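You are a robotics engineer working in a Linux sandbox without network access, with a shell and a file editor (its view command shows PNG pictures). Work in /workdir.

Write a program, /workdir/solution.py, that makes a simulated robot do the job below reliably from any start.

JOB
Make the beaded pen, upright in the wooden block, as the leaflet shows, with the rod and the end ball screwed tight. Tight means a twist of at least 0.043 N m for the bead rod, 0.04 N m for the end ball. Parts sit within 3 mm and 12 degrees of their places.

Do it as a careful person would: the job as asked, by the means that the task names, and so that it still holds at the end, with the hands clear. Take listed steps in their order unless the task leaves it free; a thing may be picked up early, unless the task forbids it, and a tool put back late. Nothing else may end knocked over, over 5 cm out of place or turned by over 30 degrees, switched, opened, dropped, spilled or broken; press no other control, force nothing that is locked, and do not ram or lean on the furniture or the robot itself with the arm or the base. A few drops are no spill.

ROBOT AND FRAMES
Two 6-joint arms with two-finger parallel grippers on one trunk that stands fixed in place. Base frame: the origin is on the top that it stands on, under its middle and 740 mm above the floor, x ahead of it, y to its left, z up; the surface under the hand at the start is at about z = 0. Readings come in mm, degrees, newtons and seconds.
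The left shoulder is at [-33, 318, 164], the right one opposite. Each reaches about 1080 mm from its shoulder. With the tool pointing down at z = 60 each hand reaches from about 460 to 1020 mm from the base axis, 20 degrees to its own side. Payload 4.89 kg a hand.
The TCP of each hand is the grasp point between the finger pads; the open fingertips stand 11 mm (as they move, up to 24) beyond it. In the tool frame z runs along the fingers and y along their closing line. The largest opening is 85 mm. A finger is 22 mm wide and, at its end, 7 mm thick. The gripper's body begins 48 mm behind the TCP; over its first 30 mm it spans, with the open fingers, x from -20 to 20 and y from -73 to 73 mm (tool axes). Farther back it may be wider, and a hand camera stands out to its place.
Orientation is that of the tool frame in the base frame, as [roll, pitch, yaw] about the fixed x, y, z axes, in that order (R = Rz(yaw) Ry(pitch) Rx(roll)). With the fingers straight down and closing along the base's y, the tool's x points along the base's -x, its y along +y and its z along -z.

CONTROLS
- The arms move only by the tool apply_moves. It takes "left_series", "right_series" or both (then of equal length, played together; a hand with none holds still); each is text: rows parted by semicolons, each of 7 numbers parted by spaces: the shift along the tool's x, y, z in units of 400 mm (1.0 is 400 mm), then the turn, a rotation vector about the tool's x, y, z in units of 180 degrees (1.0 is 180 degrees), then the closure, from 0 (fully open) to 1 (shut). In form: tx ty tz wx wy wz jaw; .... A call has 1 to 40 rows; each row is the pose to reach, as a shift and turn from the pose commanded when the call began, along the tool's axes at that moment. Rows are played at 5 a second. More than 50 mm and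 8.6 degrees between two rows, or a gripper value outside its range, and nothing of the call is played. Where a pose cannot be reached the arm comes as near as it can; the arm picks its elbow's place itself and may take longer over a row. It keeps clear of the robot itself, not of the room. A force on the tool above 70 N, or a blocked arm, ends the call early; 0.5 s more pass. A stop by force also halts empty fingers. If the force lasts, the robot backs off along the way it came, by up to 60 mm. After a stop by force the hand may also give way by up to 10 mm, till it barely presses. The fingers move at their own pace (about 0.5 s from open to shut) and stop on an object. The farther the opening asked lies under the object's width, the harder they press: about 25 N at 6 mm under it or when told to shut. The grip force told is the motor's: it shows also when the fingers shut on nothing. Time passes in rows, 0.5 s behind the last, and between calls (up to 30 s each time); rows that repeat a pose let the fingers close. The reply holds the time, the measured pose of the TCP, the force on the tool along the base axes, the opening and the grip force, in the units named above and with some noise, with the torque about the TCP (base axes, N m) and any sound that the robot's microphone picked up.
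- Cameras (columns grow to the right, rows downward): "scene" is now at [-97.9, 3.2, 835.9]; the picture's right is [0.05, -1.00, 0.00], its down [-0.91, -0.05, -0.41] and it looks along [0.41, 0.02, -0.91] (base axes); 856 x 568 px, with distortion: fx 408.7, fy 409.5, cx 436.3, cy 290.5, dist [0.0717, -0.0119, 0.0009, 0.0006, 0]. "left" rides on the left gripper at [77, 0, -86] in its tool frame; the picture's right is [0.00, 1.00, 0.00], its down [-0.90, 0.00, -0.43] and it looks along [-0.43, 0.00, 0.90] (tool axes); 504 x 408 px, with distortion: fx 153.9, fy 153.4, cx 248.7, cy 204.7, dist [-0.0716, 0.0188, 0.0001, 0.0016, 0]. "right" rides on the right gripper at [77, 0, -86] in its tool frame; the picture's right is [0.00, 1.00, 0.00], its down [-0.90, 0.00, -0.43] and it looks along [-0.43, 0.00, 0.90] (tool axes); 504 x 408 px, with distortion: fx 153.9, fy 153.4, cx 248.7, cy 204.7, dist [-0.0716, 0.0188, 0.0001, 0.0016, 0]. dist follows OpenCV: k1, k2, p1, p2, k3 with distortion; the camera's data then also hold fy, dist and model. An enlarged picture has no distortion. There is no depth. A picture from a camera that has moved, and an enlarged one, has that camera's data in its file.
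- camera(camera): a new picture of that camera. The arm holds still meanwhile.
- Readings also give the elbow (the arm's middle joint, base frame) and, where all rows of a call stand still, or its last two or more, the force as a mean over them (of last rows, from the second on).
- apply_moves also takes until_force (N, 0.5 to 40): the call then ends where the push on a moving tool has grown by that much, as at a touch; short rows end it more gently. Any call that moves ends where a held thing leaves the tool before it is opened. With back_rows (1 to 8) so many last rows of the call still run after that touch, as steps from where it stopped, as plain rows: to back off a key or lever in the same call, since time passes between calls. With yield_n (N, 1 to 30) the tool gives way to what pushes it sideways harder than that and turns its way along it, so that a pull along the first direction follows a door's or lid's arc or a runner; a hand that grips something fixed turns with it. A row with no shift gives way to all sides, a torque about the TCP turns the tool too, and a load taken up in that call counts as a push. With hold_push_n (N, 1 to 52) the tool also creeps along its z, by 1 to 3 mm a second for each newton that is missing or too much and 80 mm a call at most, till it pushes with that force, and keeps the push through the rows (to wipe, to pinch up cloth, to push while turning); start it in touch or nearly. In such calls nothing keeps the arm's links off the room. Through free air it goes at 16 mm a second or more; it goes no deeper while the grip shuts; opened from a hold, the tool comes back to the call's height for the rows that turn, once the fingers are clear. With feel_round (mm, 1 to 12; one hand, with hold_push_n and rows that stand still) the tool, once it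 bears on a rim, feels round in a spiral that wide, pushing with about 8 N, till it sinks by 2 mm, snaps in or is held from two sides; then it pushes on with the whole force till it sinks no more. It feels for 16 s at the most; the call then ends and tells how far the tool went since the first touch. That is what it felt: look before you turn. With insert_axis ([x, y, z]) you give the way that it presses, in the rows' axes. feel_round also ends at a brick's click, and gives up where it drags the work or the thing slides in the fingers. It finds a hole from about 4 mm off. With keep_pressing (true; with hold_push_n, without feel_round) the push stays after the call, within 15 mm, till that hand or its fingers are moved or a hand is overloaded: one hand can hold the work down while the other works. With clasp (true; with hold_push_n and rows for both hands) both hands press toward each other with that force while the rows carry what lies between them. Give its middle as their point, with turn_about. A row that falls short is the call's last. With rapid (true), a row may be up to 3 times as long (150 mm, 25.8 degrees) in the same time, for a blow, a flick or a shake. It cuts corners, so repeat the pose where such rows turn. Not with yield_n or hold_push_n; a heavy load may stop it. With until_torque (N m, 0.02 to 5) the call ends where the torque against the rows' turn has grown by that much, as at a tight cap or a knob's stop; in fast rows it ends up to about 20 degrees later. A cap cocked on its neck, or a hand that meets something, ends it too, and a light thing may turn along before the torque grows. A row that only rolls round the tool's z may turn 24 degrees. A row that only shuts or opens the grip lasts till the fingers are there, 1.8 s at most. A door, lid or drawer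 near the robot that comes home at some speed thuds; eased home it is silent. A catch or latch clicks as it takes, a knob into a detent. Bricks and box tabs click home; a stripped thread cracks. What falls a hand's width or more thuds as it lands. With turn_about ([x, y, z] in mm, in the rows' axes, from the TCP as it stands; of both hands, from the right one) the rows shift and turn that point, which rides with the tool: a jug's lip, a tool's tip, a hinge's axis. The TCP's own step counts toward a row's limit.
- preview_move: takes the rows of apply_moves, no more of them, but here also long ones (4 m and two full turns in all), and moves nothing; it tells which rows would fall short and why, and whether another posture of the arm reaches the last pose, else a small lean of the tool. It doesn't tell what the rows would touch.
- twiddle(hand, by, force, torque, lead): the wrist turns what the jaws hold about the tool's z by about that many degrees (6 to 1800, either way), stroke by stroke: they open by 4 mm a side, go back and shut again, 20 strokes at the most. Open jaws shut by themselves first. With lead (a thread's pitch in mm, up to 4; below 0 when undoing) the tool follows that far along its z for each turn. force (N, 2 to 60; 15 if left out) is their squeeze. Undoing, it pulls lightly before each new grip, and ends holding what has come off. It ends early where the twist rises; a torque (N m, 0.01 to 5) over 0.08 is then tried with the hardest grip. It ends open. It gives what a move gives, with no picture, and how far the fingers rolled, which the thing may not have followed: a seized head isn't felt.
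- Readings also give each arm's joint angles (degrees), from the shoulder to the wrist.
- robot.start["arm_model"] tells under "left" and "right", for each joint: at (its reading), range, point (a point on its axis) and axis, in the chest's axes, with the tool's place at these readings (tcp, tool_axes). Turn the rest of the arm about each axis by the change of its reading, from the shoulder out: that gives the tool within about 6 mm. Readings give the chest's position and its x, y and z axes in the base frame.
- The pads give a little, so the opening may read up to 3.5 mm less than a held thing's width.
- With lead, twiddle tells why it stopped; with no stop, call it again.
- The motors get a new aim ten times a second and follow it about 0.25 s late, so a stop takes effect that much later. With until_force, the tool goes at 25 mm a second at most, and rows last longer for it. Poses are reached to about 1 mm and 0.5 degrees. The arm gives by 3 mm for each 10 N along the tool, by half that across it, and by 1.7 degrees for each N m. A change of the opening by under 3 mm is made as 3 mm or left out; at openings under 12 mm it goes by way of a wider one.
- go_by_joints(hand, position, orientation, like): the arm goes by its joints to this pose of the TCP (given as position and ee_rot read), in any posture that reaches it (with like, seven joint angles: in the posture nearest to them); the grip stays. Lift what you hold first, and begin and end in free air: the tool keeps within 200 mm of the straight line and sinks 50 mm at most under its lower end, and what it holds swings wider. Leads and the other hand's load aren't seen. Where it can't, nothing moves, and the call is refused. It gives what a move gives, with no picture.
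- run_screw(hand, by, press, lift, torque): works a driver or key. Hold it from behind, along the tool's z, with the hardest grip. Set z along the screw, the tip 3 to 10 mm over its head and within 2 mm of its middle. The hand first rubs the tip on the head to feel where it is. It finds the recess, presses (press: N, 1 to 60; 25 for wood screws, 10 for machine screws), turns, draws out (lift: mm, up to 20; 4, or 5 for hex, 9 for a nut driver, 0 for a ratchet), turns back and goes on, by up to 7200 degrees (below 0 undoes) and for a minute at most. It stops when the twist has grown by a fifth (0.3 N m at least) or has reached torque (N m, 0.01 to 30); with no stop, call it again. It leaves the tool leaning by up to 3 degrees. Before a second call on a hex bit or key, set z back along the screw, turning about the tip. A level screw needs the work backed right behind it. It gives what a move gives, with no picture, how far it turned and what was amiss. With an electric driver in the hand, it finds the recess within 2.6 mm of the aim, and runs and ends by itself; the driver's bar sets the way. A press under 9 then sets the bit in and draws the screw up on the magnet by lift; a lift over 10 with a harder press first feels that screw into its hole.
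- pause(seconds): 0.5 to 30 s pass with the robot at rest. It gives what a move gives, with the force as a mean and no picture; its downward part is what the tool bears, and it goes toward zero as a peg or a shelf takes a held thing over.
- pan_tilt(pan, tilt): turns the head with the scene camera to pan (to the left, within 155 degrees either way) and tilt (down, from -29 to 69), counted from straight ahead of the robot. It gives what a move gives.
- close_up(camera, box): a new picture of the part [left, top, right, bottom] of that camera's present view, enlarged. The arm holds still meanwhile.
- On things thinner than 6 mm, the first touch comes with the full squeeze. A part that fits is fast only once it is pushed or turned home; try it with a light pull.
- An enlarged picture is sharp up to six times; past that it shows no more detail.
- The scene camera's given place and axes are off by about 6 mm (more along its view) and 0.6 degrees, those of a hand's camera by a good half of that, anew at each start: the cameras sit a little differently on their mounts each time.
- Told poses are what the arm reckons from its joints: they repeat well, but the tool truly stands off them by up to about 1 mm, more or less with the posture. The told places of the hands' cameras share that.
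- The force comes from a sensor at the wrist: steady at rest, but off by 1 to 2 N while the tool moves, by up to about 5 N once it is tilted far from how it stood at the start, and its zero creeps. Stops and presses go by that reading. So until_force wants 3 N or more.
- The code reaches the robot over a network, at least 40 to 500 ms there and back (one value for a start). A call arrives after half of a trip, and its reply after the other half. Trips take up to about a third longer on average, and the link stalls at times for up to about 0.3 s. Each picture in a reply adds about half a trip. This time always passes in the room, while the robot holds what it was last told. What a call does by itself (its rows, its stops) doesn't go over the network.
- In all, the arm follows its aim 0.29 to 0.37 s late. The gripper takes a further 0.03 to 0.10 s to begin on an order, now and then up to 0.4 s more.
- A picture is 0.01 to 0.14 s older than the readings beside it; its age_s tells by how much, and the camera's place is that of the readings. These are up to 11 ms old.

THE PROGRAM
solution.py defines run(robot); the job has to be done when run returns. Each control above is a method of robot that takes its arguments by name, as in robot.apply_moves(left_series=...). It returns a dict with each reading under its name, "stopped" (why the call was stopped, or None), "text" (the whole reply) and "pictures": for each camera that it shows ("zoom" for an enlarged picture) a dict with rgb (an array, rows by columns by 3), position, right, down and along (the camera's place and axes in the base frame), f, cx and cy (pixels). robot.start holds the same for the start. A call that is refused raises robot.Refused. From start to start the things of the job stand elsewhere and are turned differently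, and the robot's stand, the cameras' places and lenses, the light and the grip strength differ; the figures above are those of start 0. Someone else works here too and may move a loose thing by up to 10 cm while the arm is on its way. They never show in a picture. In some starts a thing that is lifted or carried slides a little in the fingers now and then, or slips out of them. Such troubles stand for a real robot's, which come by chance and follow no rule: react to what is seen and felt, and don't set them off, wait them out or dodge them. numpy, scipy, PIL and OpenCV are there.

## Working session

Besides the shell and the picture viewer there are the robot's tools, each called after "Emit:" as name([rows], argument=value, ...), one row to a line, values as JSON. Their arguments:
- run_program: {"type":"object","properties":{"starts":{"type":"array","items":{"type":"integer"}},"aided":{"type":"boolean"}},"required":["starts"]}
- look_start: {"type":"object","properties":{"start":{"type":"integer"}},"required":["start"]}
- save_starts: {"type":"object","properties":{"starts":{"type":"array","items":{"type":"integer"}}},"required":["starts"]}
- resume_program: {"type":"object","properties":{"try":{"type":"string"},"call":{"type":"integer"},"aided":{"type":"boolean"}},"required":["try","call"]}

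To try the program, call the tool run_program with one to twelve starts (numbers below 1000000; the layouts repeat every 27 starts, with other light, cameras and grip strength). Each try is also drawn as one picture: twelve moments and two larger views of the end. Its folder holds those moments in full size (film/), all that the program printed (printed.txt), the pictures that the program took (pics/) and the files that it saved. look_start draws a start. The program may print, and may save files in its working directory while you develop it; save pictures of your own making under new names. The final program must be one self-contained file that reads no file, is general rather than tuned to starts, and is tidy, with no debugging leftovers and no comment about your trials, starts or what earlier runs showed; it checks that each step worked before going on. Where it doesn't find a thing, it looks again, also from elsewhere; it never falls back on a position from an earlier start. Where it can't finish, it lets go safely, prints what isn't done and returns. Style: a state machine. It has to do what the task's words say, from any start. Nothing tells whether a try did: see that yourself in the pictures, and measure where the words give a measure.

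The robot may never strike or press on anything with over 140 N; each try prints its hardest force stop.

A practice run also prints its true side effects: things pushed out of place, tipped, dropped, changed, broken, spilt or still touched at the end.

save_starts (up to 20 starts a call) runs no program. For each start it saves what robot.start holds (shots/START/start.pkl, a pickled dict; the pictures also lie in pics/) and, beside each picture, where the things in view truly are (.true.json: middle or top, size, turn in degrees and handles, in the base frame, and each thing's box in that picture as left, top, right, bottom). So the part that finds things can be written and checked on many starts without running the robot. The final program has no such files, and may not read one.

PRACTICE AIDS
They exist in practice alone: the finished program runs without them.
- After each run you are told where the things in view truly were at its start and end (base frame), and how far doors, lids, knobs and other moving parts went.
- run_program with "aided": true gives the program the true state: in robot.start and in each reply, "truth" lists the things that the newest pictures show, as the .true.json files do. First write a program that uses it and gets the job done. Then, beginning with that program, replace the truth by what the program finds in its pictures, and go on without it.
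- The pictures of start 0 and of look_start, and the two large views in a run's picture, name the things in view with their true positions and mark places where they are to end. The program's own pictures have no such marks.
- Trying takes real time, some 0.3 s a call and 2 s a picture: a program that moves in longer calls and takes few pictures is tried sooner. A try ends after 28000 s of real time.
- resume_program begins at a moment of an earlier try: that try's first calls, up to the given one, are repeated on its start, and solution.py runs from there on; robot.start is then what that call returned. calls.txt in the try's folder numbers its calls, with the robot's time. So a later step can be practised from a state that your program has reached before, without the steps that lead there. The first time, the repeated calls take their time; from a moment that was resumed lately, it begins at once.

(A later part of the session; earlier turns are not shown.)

```bash
cd /workdir && wc -l src/*.py && cat src/a_head.py src/b_arm.py
```

```text
   50 src/a_head.py
  212 src/b_arm.py
  182 src/c_view.py
  223 src/d_things.py
  721 src/e_job.py
 1388 total
"""Assemble the beaded pen in its wooden block.

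Lengths are in mm, angles in degrees, and places in the base frame unless said otherwise.
"""
import colorsys
from collections import Counter, namedtuple
from itertools import product

import cv2
import numpy as np
from scipy.ndimage import maximum_filter
from scipy.optimize import least_squares, minimize
from scipy.spatial.transform import Rotation

UP = np.array([0.0, 0.0, 1.0])


class Trouble(Exception):
    """A step did not work out; the message says what was seen or felt."""


def heading(degrees):
    a = np.radians(degrees)
    return np.array([np.cos(a), np.sin(a), 0.0])


def azimuth(v):
    return float(np.degrees(np.arctan2(v[1], v[0])))


def at_height(point, z):
    return np.array([point[0], point[1], z], float)


def unit(v):
    return v / np.linalg.norm(v)


def apart(a, b):
    """Distance between two points as seen from above."""
    return float(np.hypot(a[0] - b[0], a[1] - b[1]))


def attitude(yaw, lean=0.0):
    """Tool axes with the camera toward azimuth `yaw` and the fingers tipped that way by `lean`."""
    c, s = np.cos(np.radians(lean)), np.sin(np.radians(lean))
    x, z = c * heading(yaw) + s * UP, s * heading(yaw) - c * UP
    return np.column_stack([x, np.cross(z, x), z])


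# --------------------------------------------------------------------------- the arms

SIDE = {"left": 1, "right": -1}
UPPER_ARM, FOREARM, WRIST_OFFSET, WRIST_LINK, TOOL_LENGTH = 425.0, 392.0, 134.0, 100.0, 242.0
FULL_OPENING = 85.0
FINGERTIP, HALF_FINGER = 24.0, 11.0
CAMERA_IN_TOOL = np.array([77.0, 0.0, -86.0])
CAMERA_AXES_IN_TOOL = np.array([[0, 1, 0], [-0.9028, 0, -0.43], [-0.43, 0, 0.9028]]).T


def capsule(a, b, radius):
    """A rounded bar as a chain of balls: rows of x, y, z, radius."""
    a, b = np.asarray(a, float), np.asarray(b, float)
    count = int(np.linalg.norm(b - a) / max(0.6 * radius, 8.0)) + 2
    return np.column_stack([np.linspace(a, b, count), np.full(count, radius)])


def gap(first, second):
    """The least free space between two sets of balls."""
    reach = np.linalg.norm(first[:, None, :3] - second[None, :, :3], axis=2)
    return float((reach - first[:, None, 3] - second[None, :, 3]).min())


MAST = np.vstack([capsule([-10, 0, 0], [-65, 0, 800], 28), capsule([0, 0, 60], [60, 0, 60], 30)])


class Posture:
    """How an arm stands, elbow up, with its tool at a pose; `fits` tells if its joints allow it."""

    def __init__(self, base, place, axes, opening):
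        side = np.sign(base[1])
        x, y, z = axes.T
        centre = place - TOOL_LENGTH * z
        reach = max(apart(centre, base), WRIST_OFFSET)
        swing = np.arctan2(centre[1] - base[1], centre[0] - base[0]) + side * np.arcsin(WRIST_OFFSET / reach)
        ahead = heading(np.degrees(swing))
        inward = side * np.cross(ahead, UP)
        link = unit(side * np.cross(inward, z) + 1e-9)
        wrist = centre - WRIST_LINK * link - WRIST_OFFSET * inward
        out, rise = (wrist - base) @ ahead, wrist[2] - base[2]
        cos_elbow = (out ** 2 + rise ** 2 - UPPER_ARM ** 2 - FOREARM ** 2) / (2 * UPPER_ARM * FOREARM)
        bend = np.arccos(np.clip(cos_elbow, -1, 1))
        lift = np.arctan2(out, rise) - np.arctan2(FOREARM * np.sin(bend), UPPER_ARM + FOREARM * np.cos(bend))
        elbow = base + UPPER_ARM * (np.sin(lift) * ahead + np.cos(lift) * UP)
        pitch = np.degrees(lift + bend + np.arctan2(link[2], link @ ahead))
        roll = np.degrees(np.arctan2(np.cross(link, x) @ z, -link @ x))
        self.neutral_yaw = np.degrees(swing) + 180
        self.fits = (reach > WRIST_OFFSET + 10 and 12 < np.degrees(bend) < 160 and abs(np.degrees(lift)) < 90
                     and pitch > -60 and abs(z @ inward) < 0.975 and abs(roll) < 165)
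        self.root = np.vstack([capsule(base - 160 * UP, base - 90 * UP, 72),
                               capsule(base - 40 * UP, base + 20 * UP, 60),
                               capsule(base, base + 155 * inward, 60),
                               capsule(base + 138 * inward, elbow + 138 * inward, 50)])
        self.limb = np.vstack([capsule(elbow + 150 * inward, elbow + 10 * inward, 58), capsule(elbow, wrist, 42)])
        self.wrist = np.vstack([capsule(wrist - 10 * inward, wrist + WRIST_OFFSET * inward, 42),
                                capsule(centre - 120 * link, centre + 10 * link, 42),
                                capsule(centre - 20 * z, place - 105 * z, 42)])
        half = opening / 2
        self.tool = np.vstack([capsule(place - 70 * z - 38 * y, place - 70 * z + 38 * y, 26),
                               capsule(place - 92 * z + 80 * x, place - 100 * z + 40 * x, 27)]
                              + [capsule(place + 12 * z + s * (half + 4) * y, place - 45 * z + s * (half + 26) * y, 12)
                                 for s in (-1, 1)])
        self.whole = np.vstack([self.root, self.limb, self.wrist, self.tool])

    def room(self, obstacles):
        """The least free space to the arm's own root and to the obstacles; negative if out of reach."""
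        if not self.fits:
            return -1000.0
        outer = np.vstack([self.wrist, self.tool])
        arm = np.vstack([self.limb, self.wrist])
        return min(gap(outer, self.root), gap(np.vstack([arm, self.tool]), obstacles),
                   2 * ((arm[:, 2] - arm[:, 3]).min() - 35))


class Hand:
    """One arm: keeps track of its commanded pose, and turns absolute poses into rows."""

    def __init__(self, robot, name, readings):
        self.robot, self.name, self.readings = robot, name, readings
        self.base = np.array(robot.start["arm_model"][name]["point"][0]) + readings["chest position"]
        self.aim, self.aim_axes = self.place, self.axes
        self.jaw = float(np.clip(1 - self.opening / FULL_OPENING, 0, 1))
        self.camera_shift, self.camera_turn = np.zeros(3), np.eye(3)
        self.white, self.parked, self.calibrated = np.ones(3), False, False
        self.yaw = self.lean = 0.0
        self.take_bearings(self.posture().neutral_yaw)

    def reading(self, what):
        return np.array(self.readings[f"{self.name}_{what}"], float)

    @property
    def place(self):
        return self.reading("position")

    @property
    def axes(self):
        return Rotation.from_euler("xyz", self.reading("ee_rot"), degrees=True).as_matrix()

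    @property
    def opening(self):
        return float(self.reading("opening"))

    def posture(self, place=None, yaw=None, lean=0.0, opening=30.0):
        if place is None:
            return Posture(self.base, self.place, self.axes, self.opening)
        return Posture(self.base, np.asarray(place, float), attitude(180 if yaw is None else yaw, lean), opening)

    def take_bearings(self, near_yaw):
        """Set yaw and lean from the readings, with the yaw counted on from `near_yaw`."""
        _, y, z = self.axes.T
        yaw = np.degrees(np.arctan2(y[0], -y[1]))
        self.yaw = near_yaw + (yaw - near_yaw + 180) % 360 - 180
        self.lean = np.degrees(np.arctan2(z @ heading(yaw), -z[2]))

    def series(self, poses):
        rows = []
        for place, yaw, lean in poses:
            shift = self.aim_axes.T @ (place - self.aim) / 400
            turn = Rotation.from_matrix(self.aim_axes.T @ attitude(yaw, lean)).as_rotvec() / np.pi
            rows.append(" ".join(f"{v:.6f}" for v in (*shift, *turn, self.jaw)))
        return {f"{self.name}_series": ";".join(rows)}

    def can_reach(self, poses):
        return "every row is in reach" in self.robot.preview_move(**self.series(poses))["text"]

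    def play(self, poses, **options):
        """Run one call through the (place, yaw, lean) poses. True if it simply ended at the last one."""
        reply = self.robot.apply_moves(**self.series(poses), **options)
        self.readings.update(reply)
        place, yaw, lean = poses[-1]
        miss = Rotation.from_matrix(self.axes @ attitude(yaw, lean).T).as_rotvec()
        if (reply["stopped"] or "hold_push_n" in options
                or np.linalg.norm(self.place - place) > 4 or np.linalg.norm(miss) > 0.035):
            self.aim, self.aim_axes = self.place, self.axes
            self.take_bearings((self.yaw + yaw) / 2)
            if "left the tool" in (reply["stopped"] or ""):
                raise Trouble(f"it slipped out of the {self.name} hand")
            return False
        # The readings scatter about the commanded pose, so its estimate follows them only slowly.
        trust = 0.25 if np.linalg.norm(self.reading("contact_force")) < 3 else 0.0
        self.aim = place + trust * (self.place - place)
        self.aim_axes = Rotation.from_rotvec(trust * miss).as_matrix() @ attitude(yaw, lean)
        self.yaw, self.lean = yaw, lean
        return True

    def slide(self, place=None, yaw=None, lean=None, opening=None, step=40.0, turn_step=8.0, about=None,
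              rest=1, **options):
        """Go straight to a pose, or swing round the upright line through `about`. True if it got there."""
        start = np.array([*self.aim, self.yaw, self.lean])
        goal = np.array([*(self.aim if place is None else place),
                         self.yaw if yaw is None else yaw, self.lean if lean is None else lean])
        if opening is not None:
            self.jaw = float(np.clip(1 - opening / FULL_OPENING, 0, 1))
        change = goal - start
        count = int(max(1, np.ceil(np.linalg.norm(change[:3]) / step), np.ceil(np.hypot(*change[3:]) / turn_step)))
        poses = []
        for row in np.linspace(start, goal, count + 1)[1:]:
            if about is not None:
                row[:3] = about + Rotation.from_rotvec(UP * np.radians(row[3] - start[3])).apply(row[:3] - about)
            poses.append((row[:3], row[3], row[4]))
        per_call = int(min(36, 160 * count / max(np.hypot(*change[3:]), 1e-6)))
        for first in range(0, count, per_call):
            batch = poses[first:first + per_call]
            if not self.play(batch + batch[-1:] * rest, **options):
                return False
        return True

    def go(self, place=None, yaw=None, lean=None, opening=None, **pace):
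        """A move through free air, which has to arrive."""
        if not self.slide(place, yaw, lean, opening, **pace):
            raise Trouble(f"the {self.name} hand did not arrive ({self.readings['stopped'] or 'it fell short'})")

    def feel(self, place, force=4.0, step=2.0):
        """Creep toward a place. True if something stopped the hand on the way."""
        return not self.slide(place, step=step, until_force=force)

    def press(self, force, search):
        """Push along the tool till it sinks no more, feeling round for the way in where it bears on a rim."""
        self.play([(self.aim, self.yaw, self.lean)] * 10, hold_push_n=force, feel_round=search)

    def push(self):
        """The upward force on the tool at rest."""
        self.readings.update(self.robot.pause(seconds=1))
        return float(self.reading("contact_force")[2])

    def set_fingers(self, opening):
        self.slide(opening=opening, rest=2)
        return self.opening

    def twist(self, axis):
        """The torque on the tool about an upright line; positive where it resists a clockwise turn."""
        felt = []
        for _ in range(4):
            self.readings.update(self.robot.pause(seconds=0.5))
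            felt.append(self.reading("torque")[2] + np.cross(self.place - axis, self.reading("contact_force"))[2] / 1000)
        log('   felt', np.array(felt))
        return float(np.mean(felt))

    def look(self):
        return View(self.robot.camera(camera=self.name)["pictures"][self.name], self)

    def zoom(self, point, times=6.0):
        """An enlarged picture about a point."""
        lens = self.robot.start["pictures"][self.name]
        height, width = lens["rgb"].shape[:2]
        seen = CAMERA_AXES_IN_TOOL.T @ (self.axes.T @ (point - self.place) - CAMERA_IN_TOOL)
        half = np.array([width, height]) / (2 * times)
        middle = np.clip(to_pixels(seen, lens), half, [width, height] - half)
        box = [int(round(v)) for v in (*(middle - half), *(middle + half))]
        return View(self.robot.close_up(camera=self.name, box=box)["pictures"]["zoom"], self)
```

```bash
cd /workdir && cat src/c_view.py
```

```text
# --------------------------------------------------------------------------- pictures


def to_pixels(seen, lens):
    """Pixels of points that are given in the camera's own axes."""
    x, y = np.moveaxis(seen[..., :2] / np.maximum(seen[..., 2:], 1.0), -1, 0)
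    if "dist" in lens:
        k1, k2, p1, p2, k3 = lens["dist"]
        r2 = x * x + y * y
        radial = 1 + r2 * (k1 + r2 * (k2 + r2 * k3))
        x, y = (x * radial + 2 * p1 * x * y + p2 * (r2 + 2 * x * x),
                y * radial + 2 * p2 * x * y + p1 * (r2 + 2 * y * y))
    return np.stack([lens["cx"] + lens["f"] * x, lens["cy"] + lens.get("fy", lens["f"]) * y], axis=-1)


def sample(image, pixels):
    """Bilinear values of an image at an N x 2 array of pixels, zero outside."""
    height, width = image.shape[:2]
    inside = (pixels >= 0).all(1) & (pixels[:, 0] < width - 1) & (pixels[:, 1] < height - 1)
    pixels = np.where(inside[:, None], pixels, 0)
    (u, v), (a, b) = pixels.astype(int).T, (pixels % 1).T[:, :, None]
    mixed = ((image[v, u] * (1 - a) + image[v, u + 1] * a) * (1 - b)
             + (image[v + 1, u] * (1 - a) + image[v + 1, u + 1] * a) * b)
    return mixed * inside[:, None]


class View:
    """A hand camera's picture with its corrected pose, and the tool's pose at that moment."""

    def __init__(self, picture, hand):
        self.lens = picture
        self.rgb = picture["rgb"].astype(np.float32)
        self.told_eye = np.array(picture["position"], float)
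        self.told_axes = np.column_stack([picture[k] for k in ("right", "down", "along")])
        self.tool_axes = self.told_axes @ CAMERA_AXES_IN_TOOL.T
        self.tool_place = self.told_eye - self.tool_axes @ CAMERA_IN_TOOL
        self.correct(hand.camera_shift, hand.camera_turn)
        smooth = cv2.GaussianBlur(np.sqrt(self.rgb), (0, 0), 1.1)
        self.slopes = np.dstack([cv2.Sobel(smooth, cv2.CV_32F, *d, ksize=3) / 8 for d in ((1, 0), (0, 1))])

    def correct(self, shift, turn):
        """Apply the error of the camera's mounting, given in the tool's axes."""
        self.eye = self.told_eye + self.tool_axes @ shift
        self.axes = self.tool_axes @ turn @ self.tool_axes.T @ self.told_axes

    def pixels(self, points):
        return to_pixels((np.asarray(points, float) - self.eye) @ self.axes, self.lens)

    def grain(self, point):
        """The size of a pixel at a point."""
        return np.linalg.norm(point - self.eye) / self.lens["f"]

    def on_level(self, point, z):
        """Where the line of sight through a point meets the height z."""
        return self.eye + (point - self.eye) * (z - self.eye[2]) / (point[2] - self.eye[2])

    def in_tool(self, point):
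        return self.tool_axes.T @ (point - self.tool_place)

    def from_tool(self, point):
        return self.tool_place + self.tool_axes @ point

    def trace(self, outline):
        """Pixels, unit normals and weights along an outline: a list of (weight, curve in space)."""
        points, normals, weights = [], [], []
        for weight, curve in outline:
            line = self.pixels(curve)
            along = np.gradient(line, axis=0)
            points.append(line)
            normals.append(along[:, ::-1] * [1, -1] / (np.linalg.norm(along, axis=1, keepdims=True) + 1e-9))
            weights.append(np.full(len(line), weight / len(line)))
        weights = np.concatenate(weights)
        return np.vstack(points), np.vstack(normals), weights / weights[weights > 0].sum()

    @staticmethod
    def edginess(slopes, nx, ny):
        """0 to 1: how clearly an edge with that normal shows."""
        gx, gy = slopes[..., :3], slopes[..., 3:]
        across = np.linalg.norm(gx * nx + gy * ny, axis=-1)
        along = np.linalg.norm(gx * ny - gy * nx, axis=-1)
        strength = np.maximum(across - along, 0)
        return strength / (strength + 0.25)

    def match(self, outline):
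        """Up to 1: how well the picture's edges follow an outline. Curves of negative weight must not show."""
        points, normals, weights = self.trace(outline)
        return float(weights @ self.edginess(sample(self.slopes, points), normals[:, :1], normals[:, 1:]))

    def votes(self, shape, guess, spots, slack=0.0):
        """How well a shape would match at, or within `slack` of, each of the spots near a guess."""
        points, normals, weights = self.trace(shape(guess, self.eye))
        shifts = np.round(self.pixels(spots) - self.pixels(guess)).astype(int)
        width, height = np.ptp(shifts, axis=0) + 1
        padded = np.pad(self.slopes, ((height, height), (width, width), (0, 0)))
        tally = np.zeros((height, width))
        corners = np.round(points).astype(int) + shifts.min(axis=0) + [width, height]
        for (u, v), normal, weight in zip(corners, normals, weights):
            window = padded[max(v, 0):max(v + height, 0), max(u, 0):max(u + width, 0)]
            if window.shape[:2] == tally.shape:
                tally += weight * self.edginess(window, *normal)
        tally = maximum_filter(tally, 1 + 2 * round(slack / self.grain(guess)))
        columns, rows = (shifts - shifts.min(axis=0)).T
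        return tally[rows, columns]

    def find(self, shape, guess, radius, sideways=None):
        """Fit the outline shape(point, eye) near a guess, at its height. Gives the point and the match."""
        right, pitch = unit(at_height(self.axes[:, 0], 0)), self.grain(guess)
        spots = guess + box_points(radius, sideways or radius, 0, pitch) @ [np.cross(UP, right), right, UP]
        rough = spots[self.votes(shape, guess, spots).argmax()]
        best = minimize(lambda d: -self.match(shape(rough + [*d, 0], self.eye)), [0, 0], method="Nelder-Mead",
                        options={"initial_simplex": [[0, 0], [0.2, 0], [0, 0.2]], "xatol": 0.01, "fatol": 1e-3})
        return rough + [*best.x, 0], -best.fun

    def likely_spots(self, shape, middle, radius):
        """The few places on the level of `middle` where a shape matches best."""
        spots = middle + box_points(radius, radius, 0, self.grain(middle))
        votes, found = self.votes(shape, middle, spots), []
        for _ in range(8):
            found.append(spots[votes.argmax()])
            votes[np.linalg.norm(spots - found[-1], axis=1) < 8] = -1
        return found

    def colour(self, point, radius):
        """The middling colour of a round thing."""
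        spots = np.vstack([globe(point, share * radius, self.eye) for share in (0.45, 0.6, 0.75)])
        return np.median(sample(self.rgb, self.pixels(spots)), axis=0)

    def plan(self, corner, shape, z, pitch):
        """The picture as a map of the level z: rows run along x and columns along y from `corner`."""
        i, j = np.indices(shape)
        grid = self.pixels(np.dstack([corner[0] + pitch * i, corner[1] + pitch * j, np.full(shape, z)]))
        return cv2.remap(self.rgb, grid.astype(np.float32), None, cv2.INTER_LINEAR, borderValue=(0, 0, 0))


def box_points(x, y, z, pitch):
    """Points that fill a box with these half sides."""
    sides = [np.arange(-half, half + 1e-6, step) for half, step in ((x, pitch), (y, pitch), (z, 0.5))]
    return np.stack(np.meshgrid(*sides), axis=-1).reshape(-1, 3)


def find_in_all(views, shape, guess, radius, rise):
    """Where a shape matches in several views at once, up to `rise` above or below the guess, and how well."""
    spots = guess + box_points(radius, radius, rise, 0.2)
    rough = spots[sum(view.votes(shape, guess, spots, slack=0.3) for view in views).argmax()]
    points, matches = zip(*(view.find(shape, rough, 0.6) for view in views))
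    sights = [unit(point - view.eye) for point, view in zip(points, views)]
    across = [np.eye(3) - np.outer(sight, sight) for sight in sights]
    crossing = np.linalg.solve(sum(across), sum(a @ view.eye for a, view in zip(across, views)))
    return crossing, float(np.mean(matches))


def ring(centre, radius, eye, start=-180, end=180):
    """An arc of a level circle; angle 0 is the side nearest to the eye."""
    near = np.arctan2(eye[1] - centre[1], eye[0] - centre[0])
    a = near + np.radians(np.linspace(start, end, int((radius + 1.5) * (end - start) / 40)))
    return centre + radius * np.column_stack([np.cos(a), np.sin(a), 0 * a])


def flanks(weight, point, radius, first, last, eye):
    """The outline of an upright cylinder that reaches from `first` to `last` above a point."""
    across = radius * unit(np.cross(UP, eye - point))
    axis = np.linspace(point + first * UP, point + last * UP, max(4, int(abs(last - first))))
    return [(weight / 2, axis + side * across) for side in (-1, 1)]


def tipped(shape, axis):
    """The shape of a thing whose upright line points along `axis`."""
    turn = Rotation.align_vectors([axis], [UP])[0].as_matrix()

    def outline(point, eye):
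        return [(weight, point + (curve - point) @ turn.T) for weight, curve in shape(point, point + (eye - point) @ turn)]
    return outline


def globe(centre, radius, eye):
    """The outline of a ball."""
    sight = unit(centre - eye)
    across = unit(np.cross(UP, sight))
    a = np.linspace(0, 2 * np.pi, 64)[:, None]
    return centre + radius * (np.cos(a) * across + np.sin(a) * np.cross(sight, across))
```

```bash
cd /workdir && cat src/d_things.py
```

```text
# --------------------------------------------------------------------------- the things

BLOCK_SIZE, BLOCK_TOP, HOLE_RADIUS = (100, 100), 46.0, 6.45
BOARD_SIZE, BOARD_TOP = (160, 180), 18.0
RACK_SIZE, RACK_OFFSET, RACK_TOP = (120, 26), 41.0, 48.0
MAP_CORNER, MAP_SHAPE, MAP_PITCH = np.array([-30.0, -570.0]), (200, 370), 3.0


def on_board(board, seat, z):
    """A place given along the sides of a board, which is a centre and a turn."""
    centre, turn = board
    return at_height(centre, z) + seat[0] * heading(turn) + seat[1] * heading(turn + 90)


def warmth(rgb):
    return np.log(rgb[..., 0] + 8) - np.log(rgb[..., 2] + 8)


def darkness(rgb):
    return -np.log(rgb.max(axis=-1) + 8)


def boxes(view, quality, size, top, count):
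    """The best (score, centre, turn) of boxes on the table whose colour has more of a quality than the table."""
    slopes = []
    for z in (top, 0.0):
        field = cv2.GaussianBlur(quality(view.plan(MAP_CORNER, MAP_SHAPE, z, MAP_PITCH)), (0, 0), 0.7)
        slope = np.dstack(np.gradient(field))
        slopes.append(slope / (np.linalg.norm(slope, axis=2, keepdims=True) + 0.06))
    span = int(np.hypot(*size) / 2 / MAP_PITCH) + 2
    offsets = MAP_PITCH * np.dstack(np.mgrid[-span:span + 1, -span:span + 1])
    turns = np.arange(0, 90 if size[0] == size[1] else 180, 2.5)
    scores = []
    for turn in turns:
        sides = []
        for side in range(4):
            outward, along = heading(turn + 90 * side)[:2], heading(turn + 90 * side + 90)[:2]
            line = (np.maximum(MAP_PITCH - np.abs(offsets @ outward - size[side % 2] / 2), 0)
                    * (np.abs(offsets @ along) < size[1 - side % 2] / 2 - 4))
            sides.append(np.maximum(*(cv2.filter2D(np.float32(slope @ -outward), -1, np.float32(line / line.sum()),
                                                   borderType=cv2.BORDER_CONSTANT) for slope in slopes)))
        scores.append((np.mean(sides, axis=0) + np.min(sides, axis=0)) / 2)
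    best, found = np.max(scores, axis=0), []
    for _ in range(count):
        i, j = np.unravel_index(best.argmax(), best.shape)
        turn = turns[np.argmax([score[i, j] for score in scores])]
        found.append((float(best[i, j]), at_height(MAP_CORNER + MAP_PITCH * np.array([i, j]), 0), float(turn)))
        cv2.circle(best, (int(j), int(i)), int(0.8 * min(size) / MAP_PITCH), 0, -1)
    return found


def survey(view):
    """The centre and turn of those of "block", "parts" and "beads" that a picture from high up shows."""
    layout = {"block": (centre, turn) for score, centre, turn in boxes(view, warmth, BLOCK_SIZE, BLOCK_TOP, 1)
              if score > 0.35}
    for score, centre, turn in boxes(view, darkness, BOARD_SIZE, BOARD_TOP, 3)[::-1]:
        one, other = (np.median(warmth(sample(view.rgb, view.pixels(
            [on_board((centre, turn), (x, y), RACK_TOP) for x in range(-48, 49, 4)]))))
            for y in (RACK_OFFSET, -RACK_OFFSET))
        log('board', score, centre[:2], turn, one - other)
        if score > 0.32:
            layout["parts" if abs(one - other) > 0.25 else "beads"] = (centre, turn + 180 * (other > one))
    return layout


def hole(point, eye):
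    return [(1, ring(point, HOLE_RADIUS, eye))]


def barrel_top(point, eye):
    return [(2, ring(point - 0.45 * UP, 4.5, eye)), (1, ring(point, 4.07, eye)), (1, ring(point, 3.6, eye)),
            (0.7, ring(point - 0.5 * UP, 3.1, eye, 100, 260)), *flanks(2, point, 6, -16, -6, eye)]


def barrel_foot(point, eye):
    return [(1, ring(point, 6.3, eye, -90, 90)), *flanks(3, point, 6, 2, 26, eye)]


def cartridge_top(bare):
    """The chamfered end of the cartridge, of which `bare` mm show."""
    def shape(point, eye):
        return [(2, ring(point, 1.65, eye)), (2, ring(point - 0.5 * UP, 2.2, eye)),
                *flanks(2, point, 2.2, -min(bare, 14), -2, eye)]
    return shape


def cartridge_shoulder(point, eye):
    return [(3, ring(point, 2.2, eye, -90, 90)), *flanks(3, point, 2.2, 1, 18, eye),
            *flanks(-1, point, 2.2, -9, -4, eye)]


def pinched_cartridge(point, eye):
    """The end of the cartridge while the fingers hide its sides."""
    return [(1, ring(point, 1.7, eye, -55, 55)), (2, ring(point, 1.7, eye, 125, 235))]


def rod_tip(bare):
    """The chamfered end of the rod, of which `bare` mm show."""
    def shape(point, eye):
        return [(3, ring(point - 0.7 * UP, 1.2, eye)), (0.7, ring(point, 0.5, eye)),
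                *flanks(3, point, 1.2, -min(bare, 22), -2, eye), *flanks(-1, point, 1.2, 2.5, 6.5, eye)]
    return shape


def rod_cap(point, eye):
    return [(4, ring(point, 5.15, eye)), (3, ring(point - UP, 6.15, eye)), (1, ring(point, 1.2, eye, -80, 80)),
            *flanks(1, point, 1.2, 6, 20, eye)]


def round_bead(radius):
    def shape(point, eye):
        return [(4, globe(point, radius, eye)), (1, ring(point + (radius - 1.9) * UP, 1.56, eye, -90, 90))]
    return shape


def spacer(point, eye):
    return [(2, ring(point + 1.2 * UP, 6, eye)), (1, ring(point + 2 * UP, 4.9, eye)), (1, ring(point + 2 * UP, 2.37, eye))]


def ball(point, eye):
    return [(1, globe(point, 5.7, eye))]


# `mark` is the height of the shape's point while the part is on its board, and `reach` how far beyond the
# TCP that point is held. `tint` tests hue, saturation and brightness. A long part's lead, the point that is
# aimed when it is put in, lies `drop` below that point.
Part = namedtuple("Part", "name width height mark reach shape tint seat drop", defaults=(None, None, 0))
BARREL = Part("barrel", 12, 71, 89, -1, barrel_top, seat=(-35, RACK_OFFSET), drop=54)
CARTRIDGE = Part("cartridge", 4, 78, 96, 9, cartridge_top(48), seat=(35, RACK_OFFSET), drop=71)
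ROD = Part("bead rod", 2.4, 96, 114, -20, rod_tip(76), seat=(-35, -45), drop=76)
BALL = Part("end ball", 12, 11, 31.8, 18, ball, seat=(35, -45))
PINK = Part("pink bead", 12, 10, 31, 18, round_bead(6.1), lambda h, s, v: 270 < h < 350 and s > 0.05 and v > 0.6)
GOLD = Part("gold spacer", 12, 4, 28, 19, spacer, lambda h, s, v: 10 < h < 80 or s < 0.25 and v > 0.7)
WHITE = Part("white bead", 14, 12, 32, 18, round_bead(7.1), lambda h, s, v: s < 0.25 and v > 0.7)
TEAL = Part("teal bead", 18, 16, 34, 18, round_bead(8.9), lambda h, s, v: 150 < h < 215 and s > 0.2)
YELLOW = Part("yellow bead", 14, 12, 32, 18, round_bead(7.1), lambda h, s, v: 25 < h < 80 and s >= 0.25)
BEADS = [PINK, GOLD, WHITE, TEAL, YELLOW, GOLD, PINK]
LEAFLET = [BARREL, CARTRIDGE, ROD, *BEADS, BALL]
BEAD_SEATS = [(x, y) for x in (-52, 0, 52) for y in (-55, 0, 55)]
# Flat places between the pegs, where a part can be set down.
FREE_PLACES = {"beads": [(x, y) for x in (-26, 26) for y in (-27, 27)], "parts": [(0, -12)]}

# Heights in the finished pen.
BARREL_TOP, CARTRIDGE_TOP, CAP_TOP, ROD_TOP, BALL_CENTRE = 81.0, 90.0, 96.0, 172.0, 172.5
THREAD_LENGTH = 2.25


def recognise(view, white, part, guess, radius):
    """Where a part is near a guess, and how well it matches there; 0 if its colour is wrong."""
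    point, match = view.find(part.shape, guess, radius)
    if part.tint:
        hue, saturation, value = colorsys.rgb_to_hsv(*(view.colour(point, part.width / 2) / white))
        log('   tint', part.name, match, 360 * hue, saturation, value)
        match *= part.tint(360 * hue, saturation, value)
    return point, match


def hole_axis(views, bead, centre):
    """The line of the hole through a loose bead, pointing upward: its mouth is a small dark patch in the views."""
    axes = np.array([np.sin(tilt) * heading(turn) + np.cos(tilt) * UP for tilt in np.radians(np.arange(0, 91, 5))
                     for turn in np.arange(0, 360, 5 / max(np.sin(tilt), 0.01))])
    darkest = np.zeros(len(axes))
    for view in views:
        point, _ = view.find(bead.shape, centre, 0.6)
        grain = view.grain(point)
        inside = np.zeros(view.rgb.shape[:2], np.uint8)
        cv2.fillPoly(inside, [view.pixels(globe(point, bead.width / 2 - 0.3, view.eye)).round().astype(int)], 1)
        light = np.log(cv2.GaussianBlur(view.rgb.sum(axis=2), (0, 0), 1) + 24) * inside
        brush = cv2.getStructuringElement(cv2.MORPH_ELLIPSE, (2 * int(2 / grain) + 1,) * 2)
        patches = cv2.GaussianBlur(cv2.morphologyEx(light, cv2.MORPH_BLACKHAT, brush), (0, 0), 0.6 / grain)
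        mouths = point + (bead.height / 2 - 0.6) * axes * np.sign(axes @ (view.eye - point))[:, None]
        darkest += np.sqrt(sample(patches[..., None], view.pixels(mouths))[:, 0])
    return axes[darkest.argmax()]


def clutter(layout, floor):
    """What stands on a surface, as rows of x, y and margin: pegs, and the sides of the rack, block and boards."""
    def sides(board, size, middle=(0, 0)):
        return [(*on_board(board, np.add(middle, np.multiply(size, spot)), 0)[:2], 2)
                for t in np.linspace(-0.5, 0.5, 40) for spot in ((t, -0.5), (t, 0.5), (-0.5, t), (0.5, t))]
    found = sides(layout["block"], BLOCK_SIZE) + sides(layout["parts"], RACK_SIZE, (0, RACK_OFFSET))
    for name, seats in (("beads", BEAD_SEATS), ("parts", (ROD.seat, BALL.seat))):
        if name in layout:
            found += [(*on_board(layout[name], seat, 0)[:2], 8) for seat in seats]
            found += sides(layout[name], BOARD_SIZE) if floor < BOARD_TOP else []
    return np.array(found)


class Load:
    """A part in the fingers: its point and its upright line, in the tool's axes."""

    def __init__(self, part, point, axis):
        self.part, self.point, self.axis = part, point, axis

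    @property
    def lead(self):
        return self.point - self.part.drop * self.axis

    @property
    def lean(self):
        """The hand's lean at which the part is upright."""
        return np.degrees(np.arctan2(self.axis[0], -self.axis[2]))

    def sight_line(self, hand, shape, point):
        """The camera's place, and the way from there to a point of the load: as seen, or as known if it is unclear."""
        view = hand.zoom(hand.place + hand.axes @ point)
        found, match = view.find(tipped(shape, view.tool_axes @ self.axis), view.from_tool(point), 6, 2)
        log('   line', view.in_tool(found), point, match, view)
        eye = view.in_tool(view.eye)
        return eye, (view.in_tool(found) if match > 0.25 else point) - eye

    def gauge(self, hand):
        """See how the part sits now: it may have slid along the fingers, and the cartridge hangs askew."""
        shape, point = {ROD: (rod_cap, self.lead), CARTRIDGE: (pinched_cartridge, self.point)
                        }.get(self.part, (self.part.shape, self.point))
        eye, sight = self.sight_line(hand, shape, point)
        self.point = self.point + eye + sight * (point[0] - eye[0]) / sight[0] - point
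        if self.part is CARTRIDGE:
            eye, sight = self.sight_line(hand, cartridge_shoulder, self.lead)
            self.axis = unit(self.point - eye - sight * (self.lead[2] - eye[2]) / sight[2])
        log('gauge', self.point, self.lead, self.lean, truth(None, self.part.name))
```

```bash
cd /workdir && sed -n 1,380p src/e_job.py
```

```text
# --------------------------------------------------------------------------- the job

TRAVEL = 235.0
LOOKOUTS = [(290, 100, 380), (320, 180, 330), (330, 0, 400), (280, -80, 380)]
# The left hand's way to its parking place, as x, y, z and yaw. It keeps the elbow in, off a wall beside the robot.
PARKING = [(300, 0, 300, 160), (300, 40, 520, 160), (220, 110, 660, 140), (90, 140, 690, 125)]
HOLD_HEIGHT, HOLD_REACH = 61.5, 16.0
# A part may have shifted or rolled in the fingers unseen, so later tries aim beside the place that was seen.
NUDGES = ((0, 0), (0, 0), (1.3, 0), (-1.3, 0), (0, 1.3), (0, -1.3), (2.6, 0), (-2.6, 0))
# The twist in N m that a thread has to bear, with a margin over what the job asks.
TIGHT = 0.055
MOST_TROUBLES, MOST_SET_DOWNS = 8, 14

Grip = namedtuple("Grip", "yaw lean merit")


class Job:
    """The state machine. Each state is a method that returns the next state."""

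    def __init__(self, robot):
        self.robot, self.readings = robot, dict(robot.start)
        self.left, self.right = (Hand(robot, name, self.readings) for name in SIDE)
        self.hand, self.again = self.left, self.start
        self.step = 0
        self.layout, self.stock, self.surveys = {}, [], 0
        self.pen, self.source, self.leaflet_foot = np.zeros(3), None, None
        self.stray, self.hole_line, self.roll, self.set_downs = None, UP, 0.0, 0
        self.load, self.misses, self.holding_barrel = None, 0, False

    @property
    def part(self):
        return LEAFLET[min(self.step, len(LEAFLET) - 1)]

    @property
    def carrier(self):
        return self.left if self.part in BEADS else self.right

    @property
    def board(self):
        return "beads" if self.part in BEADS else "parts"

    @property
    def stack(self):
        """The height on the rod up to which the beads reach so far."""
        return CAP_TOP + sum(part.height for part in LEAFLET[:self.step] if part in BEADS)

    # ---- getting about

    def other(self, hand):
        return self.left if hand is self.right else self.right

    def follow(self, hand, way):
        side = SIDE[hand.name]
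        for x, y, z, yaw in way:
            hand.go([x, side * y, z], 180 + side * (yaw - 180), 0)

    def park(self, hand):
        """Raise an arm over its own base, out of the other's way."""
        if not hand.parked:
            self.rise(hand)
            self.follow(hand, PARKING[1:] if hand.aim[2] > 320 else PARKING)
            hand.parked = True

    def use(self, hand):
        """Make a hand the working one."""
        if not self.holding_barrel:
            self.park(self.other(hand))
        if hand.parked:
            hand.parked = False
            self.follow(hand, PARKING[-2:0:-1])
        self.hand = hand
        return hand

    def rise(self, hand):
        if hand.lean > 50:
            hand.go(at_height(hand.aim, 280))
            hand.go(at_height(hand.aim, 340), lean=0)
        elif hand.aim[2] < TRAVEL - 2:
            hand.go(at_height(hand.aim, TRAVEL))

    def travel(self, place, yaw, lean=0.0):
        """Go up and across, to stand above a place at the travelling height."""
        self.rise(self.hand)
        self.hand.go(at_height(place, max(TRAVEL, place[2])), yaw, lean, rest=2)

    def lower(self, place, yaw=None):
        """Go down through what should be free air. A moving hand's force reading is rough, so one stop is retried."""
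        if not self.hand.slide(place, yaw, step=5, until_force=5, rest=2):
            self.hand.go(place, yaw, step=3, until_force=6, rest=2)

    def obstacles(self, hand, pen=True):
        """Balls that a hand keeps clear of, with their margins. The two tools may work close together."""
        other = self.other(hand).posture()
        found = [np.vstack([MAST, other.root, other.limb, other.wrist]) + [0, 0, 0, 12], other.tool - [0, 0, 0, 10]]
        found += [capsule([self.leaflet_foot[0], y, 0], [self.leaflet_foot[0] + 134, y, 265], 12)
                  for y in self.leaflet_foot[1] + np.arange(-240, 241, 30)]
        if pen:
            found.append(capsule(at_height(self.pen, BLOCK_TOP), at_height(self.pen, ROD_TOP + 8), 12))
        return np.vstack(found)

    def find_grip(self, point, reach, leans=(0,), swing=0.0, pen=True, yaws=None):
        """The best Grip with which the working hand has room to hold a point and to swing clockwise round it."""
        hand, options = self.hand, []
        obstacles, neutral = self.obstacles(hand, pen), hand.posture(point).neutral_yaw
        turns = np.arange(swing - 150, 151, 10) if yaws is None else (np.array(yaws) - neutral + 180) % 360 - 180
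        for rank, lean in enumerate(leans):
            for yaw in neutral + turns:
                poses = [(point - reach * attitude(y, lean)[:, 2], y, lean)
                         for y in np.linspace(yaw, yaw - swing, 1 + int(np.ceil(swing / 45)))]
                poses.insert(0, (poses[0][0] + 60 * UP, yaw, lean))
                room = min(hand.posture(*pose).room(obstacles) for pose in poses)
                options.append((min(room, 30) - 0.03 * abs(yaw - swing / 2 - neutral) - 5 * rank, poses))
        for merit, poses in sorted(options, key=lambda option: -option[0])[:25]:
            place, yaw, lean = poses[0]
            above = at_height(place, max(TRAVEL, place[2]))
            halfway = ((hand.aim + above) / 2, (hand.yaw + yaw) / 2, lean)
            if merit > -20 and hand.can_reach([halfway, (above, yaw, lean), *poses]):
                log('grip', yaw, lean, merit)
                return Grip(yaw, lean, merit)
        return None

    def choose_grip(self, point, reach, leans=(0,), **needs):
        grip = self.find_grip(point, reach, leans, **needs)
        if not grip:
            raise Trouble(f"the {self.hand.name} hand finds no room at {np.round(point)}")
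        return grip.yaw, grip.lean

    # ---- looking

    def look_round(self, wanted):
        """Find the block and the boards from above, from one lookout after another till `wanted` shows."""
        hand = self.hand
        for _ in LOOKOUTS:
            self.rise(hand)
            x, beyond, z = LOOKOUTS[self.surveys % len(LOOKOUTS)]
            hand.go([x, self.pen[1] - SIDE[hand.name] * beyond, z], 180, 0, rest=2)
            view = hand.look()
            table = view.plan(MAP_CORNER, MAP_SHAPE, 0, MAP_PITCH)
            hand.white = np.median(table[table.min(axis=2) > 0], axis=0)
            seen = survey(view)
            self.layout.update(seen)
            log('layout', seen)
            if "block" in seen and wanted in seen:
                if apart(self.pen, self.layout["block"][0]) > 6:
                    self.pen = self.layout["block"][0]
                if self.leaflet_foot is None:
                    # The leaflet stands behind the block, and the arms keep out of that space.
                    self.leaflet_foot = self.pen + [185, 60, 0]
                return
            self.surveys += 1
        raise Trouble(f"the {wanted} cannot be seen")

    def sight(self, shape, guess, radius, what, least=0.4):
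        """Find a shape near a guess in an enlarged picture. Gives the point and the view."""
        view = self.hand.zoom(guess)
        point, match = view.find(shape, guess, radius)
        log('sight', what, point, point - guess, match, view)
        if match < least:
            raise Trouble(f"the {what} is not where it should be")
        return point, view

    def pinpoint(self, shape, z, what, turn, rise=0.0, least=0.4):
        """Place a shape on the pen from two sides; between the pictures the hand turns round the pen."""
        hand, guess = self.hand, at_height(self.pen, z)
        views = [hand.zoom(guess)]
        hand.go(yaw=hand.yaw + turn, about=guess, rest=2)
        views.append(hand.zoom(guess))
        point, match = find_in_all(views, shape, guess, 9, rise)
        log('pinpoint', what, point, point - guess, match, views)
        if match < least:
            raise Trouble(f"the {what} is not where it should be")
        return point

    def look_down(self, shape, z, what, rise=0.0):
        """Place a shape on the pen with the empty hand, which ends above it."""
        yaw, _ = self.choose_grip(at_height(self.pen, TRAVEL), 0, swing=90, pen=False)
        self.travel(self.pen, yaw)
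        return self.pinpoint(shape, z, what, -90, rise)

    def calibrate_camera(self, hand):
        """Learn how the camera sits on a hand by looking at the block's hole from all round."""
        self.use(hand)
        hand.camera_shift, hand.camera_turn = np.zeros(3), np.eye(3)
        self.look_round("block")
        spot, sightings = at_height(self.pen, BLOCK_TOP), []
        neutral = hand.posture(spot + 50 * UP).neutral_yaw
        self.travel(spot, neutral)

        def misses(x):
            hand.camera_shift, hand.camera_turn = x[:3], Rotation.from_rotvec(x[3:6], degrees=True).as_matrix()
            found = []
            for view, pixel in sightings:
                view.correct(hand.camera_shift, hand.camera_turn)
                found += list((view.pixels(at_height(x[6:], BLOCK_TOP)) - pixel) * view.grain(spot))
            return np.concatenate([found, x[:3] / 30, x[3:6] / 3.5])

        for turn, height, back in ((0, 200, 0), (-90, 130, 0), (-90, 85, 0), (0, 85, 60), (0, 85, 0),
                                   (90, 85, 0), (90, 160, 60)):
            hand.go(at_height(spot, height) - back * heading(neutral + turn), neutral + turn, rest=2)
            point, view = self.sight(hole, spot, 14 if len(sightings) < 2 else 5, "block's hole")
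            sightings.append((view, view.pixels(point)))
            fit = least_squares(misses, [0, 0, 0, 0, 0, 0, *spot[:2]])
            worst, spot = np.abs(misses(fit.x)[:-6]).max(), at_height(fit.x[6:], BLOCK_TOP)
        log('calibration', hand.name, fit.x, worst)
        if worst > 0.6:
            raise Trouble("the views of the block's hole do not agree")
        self.pen, hand.calibrated = spot, True

    def take_stock(self):
        """Tell which bead stands on each peg of the bead board."""
        hand, board = self.hand, self.layout["beads"]
        self.travel(board[0] + [25, 50, 0], hand.posture(at_height(board[0], TRAVEL)).neutral_yaw + 60)
        self.stock = []
        for seat in BEAD_SEATS:
            view = hand.zoom(on_board(board, seat, PINK.mark))
            kinds = [(*recognise(view, hand.white, bead, on_board(board, seat, bead.mark), 10), bead)
                     for bead in dict.fromkeys(BEADS)]
            point, match, bead = max(kinds, key=lambda kind: kind[1])
            log('stock', seat, bead.name, match, point, view)
            if match > 0.45:
                self.stock.append((match, bead, point))

    def examine(self, far_view, sighted):
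        """Look closely at what may be the loose part. If it is, note its place and the line of its hole."""
        part, hand = self.part, self.hand
        guesses = [far_view.on_level(sighted, z)
                   for z in (part.height / 2 + 0.5, BOARD_TOP + part.height / 2 + 0.5, part.mark)]
        above = at_height(guesses[1], 80)
        for swing in (120, 60):
            if grip := self.find_grip(above, 0, swing=swing):
                break
        else:
            return False
        self.travel(above, grip.yaw)
        self.lower(above)
        views = []
        for turn in (0, swing / 2, swing):
            hand.go(yaw=grip.yaw - turn, rest=2)
            views.append(hand.zoom(guesses[1]))
        point, match = max((find_in_all(views, part.shape, guess, 4, 1.5) for guess in guesses), key=lambda fit: fit[1])
        log('examine', point, match, views, truth(self, part.name))
        if match < 0.45 or not any(recognise(view, hand.white, part, point, 1)[1] > 0.4 for view in views):
            return False
        self.source, self.hole_line = point, UP if part in (GOLD, BALL) else hole_axis(views, part, point)
        log('hole', np.degrees(np.arccos(self.hole_line[2])), azimuth(self.hole_line))
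        return True

    # ---- handling

    def grip(self, part):
        opening = self.hand.set_fingers(0)
        log('gripped', opening, self.hand.reading('gripper_force'), self.hand.reading('contact_force'))
        if abs(opening - part.width) > 2:
            raise Trouble(f"the fingers shut to {opening:.1f} mm on the {part.name}")

    def lift(self, upright):
        """Grip the part at its source and lift it clear; `upright` is the line that is to stand upright."""
        hand = self.hand
        self.grip(self.part)
        self.load = Load(self.part, hand.axes.T @ (self.source - hand.place) * [1, 0, 1], hand.aim_axes.T @ upright)
        self.again = {BARREL: self.seat_barrel, CARTRIDGE: self.seat_cartridge, ROD: self.set_rod,
                      BALL: self.set_ball}.get(self.part, self.thread_bead if upright[2] == 1 else self.set_down)
        hand.go(hand.aim + 40 * UP, step=8)
        return self.again

    def let_go(self):
        self.hand.set_fingers(self.part.width + 8)
        self.load, self.misses = None, 0

    def hand_place(self, point, yaw):
        """Where the hand stands when the load is upright with its lead at a point."""
        return point - attitude(yaw, self.load.lean) @ self.load.lead

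    def clear_of(self, height):
        """The height of the load's lead at which the fingertips stand just above a height."""
        return height + 2 + FINGERTIP + abs(self.load.lean) / 5 - self.load.lead[2]

    def check_load(self):
        if abs(self.carrier.opening - self.part.width) > 2:
            raise Trouble("it has slipped from its place in the fingers")

    def aim_at(self, shape, mouth, what, hover, turn=0):
        """Bring the load's lead to the height `hover`, over a shape at the height `mouth` on the pen.

        The hand keeps room to turn clockwise by `turn` there. Gives the shape's place.
        """
        hand, load = self.hand, self.load
        deepest = at_height(self.pen, mouth - min(load.part.drop, 30))
        first, _ = self.choose_grip(deepest, load.lead[2], (load.lean,), swing=80 + turn, pen=False)
        aside = 10 * heading(first) if load.part.drop else 0
        place = self.hand_place(at_height(self.pen, hover) - aside, first)
        if apart(hand.aim, place) > 25:
            self.travel(place, first, load.lean)
        hand.go(at_height(place, hand.aim[2]), first)
        self.check_load()
        self.lower(place)
        target = self.pinpoint(shape, mouth, what, -80)
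        self.check_load()
        load.gauge(hand)
        yaw = hand.yaw
        if abs(load.lean - hand.lean) > 6:
            yaw, _ = self.choose_grip(deepest, load.lead[2], (load.lean,), pen=False)
        along, across = NUDGES[self.misses]
        aim = at_height(target, hover) + along * heading(yaw) + across * heading(yaw + 90)
        hand.go(self.hand_place(aim, yaw), yaw, load.lean, rest=2)
        return target

    def lead_height(self):
        return (self.hand.place + self.hand.axes @ self.load.lead)[2]

    def sink(self, height, force, step):
        """Lower the load till its lead is at a height or it touches. True if it touched."""
        hand = self.hand
        touched = hand.feel(hand.aim + (height - (hand.aim + hand.aim_axes @ self.load.lead)[2]) * UP, force, step)
        log('sink', height, touched, self.lead_height(), hand.reading('contact_force'))
        return touched

    def enters(self, near, inside):
        """Lower the load briskly to `near` and gently on to `inside`. True if it got there."""
        if not self.sink(near, 5, 5) or self.lead_height() > near:
            self.sink(inside, 3, 0.7)
        return self.lead_height() < inside + 0.7

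    def hold_barrel(self):
        """The barrel turns freely in the block, so the left hand holds it from the side."""
        if self.holding_barrel:
            return
        hand = self.use(self.left)
        obstacles, axis = self.obstacles(hand, pen=False), at_height(self.pen, HOLD_HEIGHT)
        # Where the rack is near, the hand comes down more steeply, so that the gripper's body clears it.
        rack = min(apart(axis, on_board(self.layout["parts"], (x, RACK_OFFSET), 0)) for x in range(-60, 61, 20))
        lean = np.interp(rack, (107, 147), (66, 73))

        def room(yaw):
            along = attitude(yaw, lean)[:, 2]
            return min(hand.posture(axis - (HOLD_REACH + back) * along + rise * UP, yaw, lean).room(obstacles)
                       for back, rise in ((0, 0), (40, 0), (40, 160)))
        yaw = max(range(205, 281, 5), key=lambda yaw: min(room(yaw), 60) - 0.2 * abs(yaw - 240))
        log('hold', yaw, lean, [round(room(y)) for y in range(205, 281, 5)])
        ready = axis - (HOLD_REACH + 40) * attitude(yaw, lean)[:, 2]
        hand.go(at_height(ready, 340), yaw, 0, opening=36)
        hand.go(at_height(ready, 280), yaw, lean)
        hand.go(at_height(ready, 200))
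        self.lower(ready)
        foot, view = self.sight(barrel_foot, at_height(self.pen, BLOCK_TOP), 5, "barrel", 0.4)
        # This slanting view tells the barrel's place across the fingers better than its distance.
        across = view.tool_axes[:, 1]
        self.lower(hand.aim + axis + across * (across @ (foot - axis)) - view.from_tool([0, 0, HOLD_REACH]))
        self.holding_barrel = True
        self.grip(BARREL)

    def release_barrel(self):
        if self.holding_barrel:
            self.park(self.right)
            hand = self.hand = self.left
            hand.set_fingers(30)
            hand.go(hand.aim - 40 * hand.aim_axes[:, 2], step=15)
            self.holding_barrel = False
            self.rise(hand)

    def wrench(self, part, axis, spin, strain):
        """Grip, turn clockwise and let go. Gives the most twist that was felt.

        The hand spins by up to `spin`; where that is cut short or none, it turns on in small steps, by up to
        `strain`, and weighs the twist at each, because a faceted part slips through the fingers by fits.
        """
        hand, felt = self.hand, []
        self.grip(part)
        last = hand.yaw - spin - strain
        if not spin or not hand.slide(yaw=hand.yaw - spin, about=axis, until_torque=TIGHT):
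            for yaw in np.arange(hand.yaw - 8, max(last, hand.yaw - strain) - 0.1, -8):
                hand.go(yaw=yaw, about=axis, turn_step=4)
                felt.append(hand.twist(axis))
        hand.set_fingers(part.width + 11)
        free = hand.twist(axis) if felt else 0.0
        log('wrench', hand.yaw, np.array(felt) - free, hand.reading('contact_force'), truth(self, 'ball', 'rod', 'barrel'))
        return max(felt, default=0.0) - free
```

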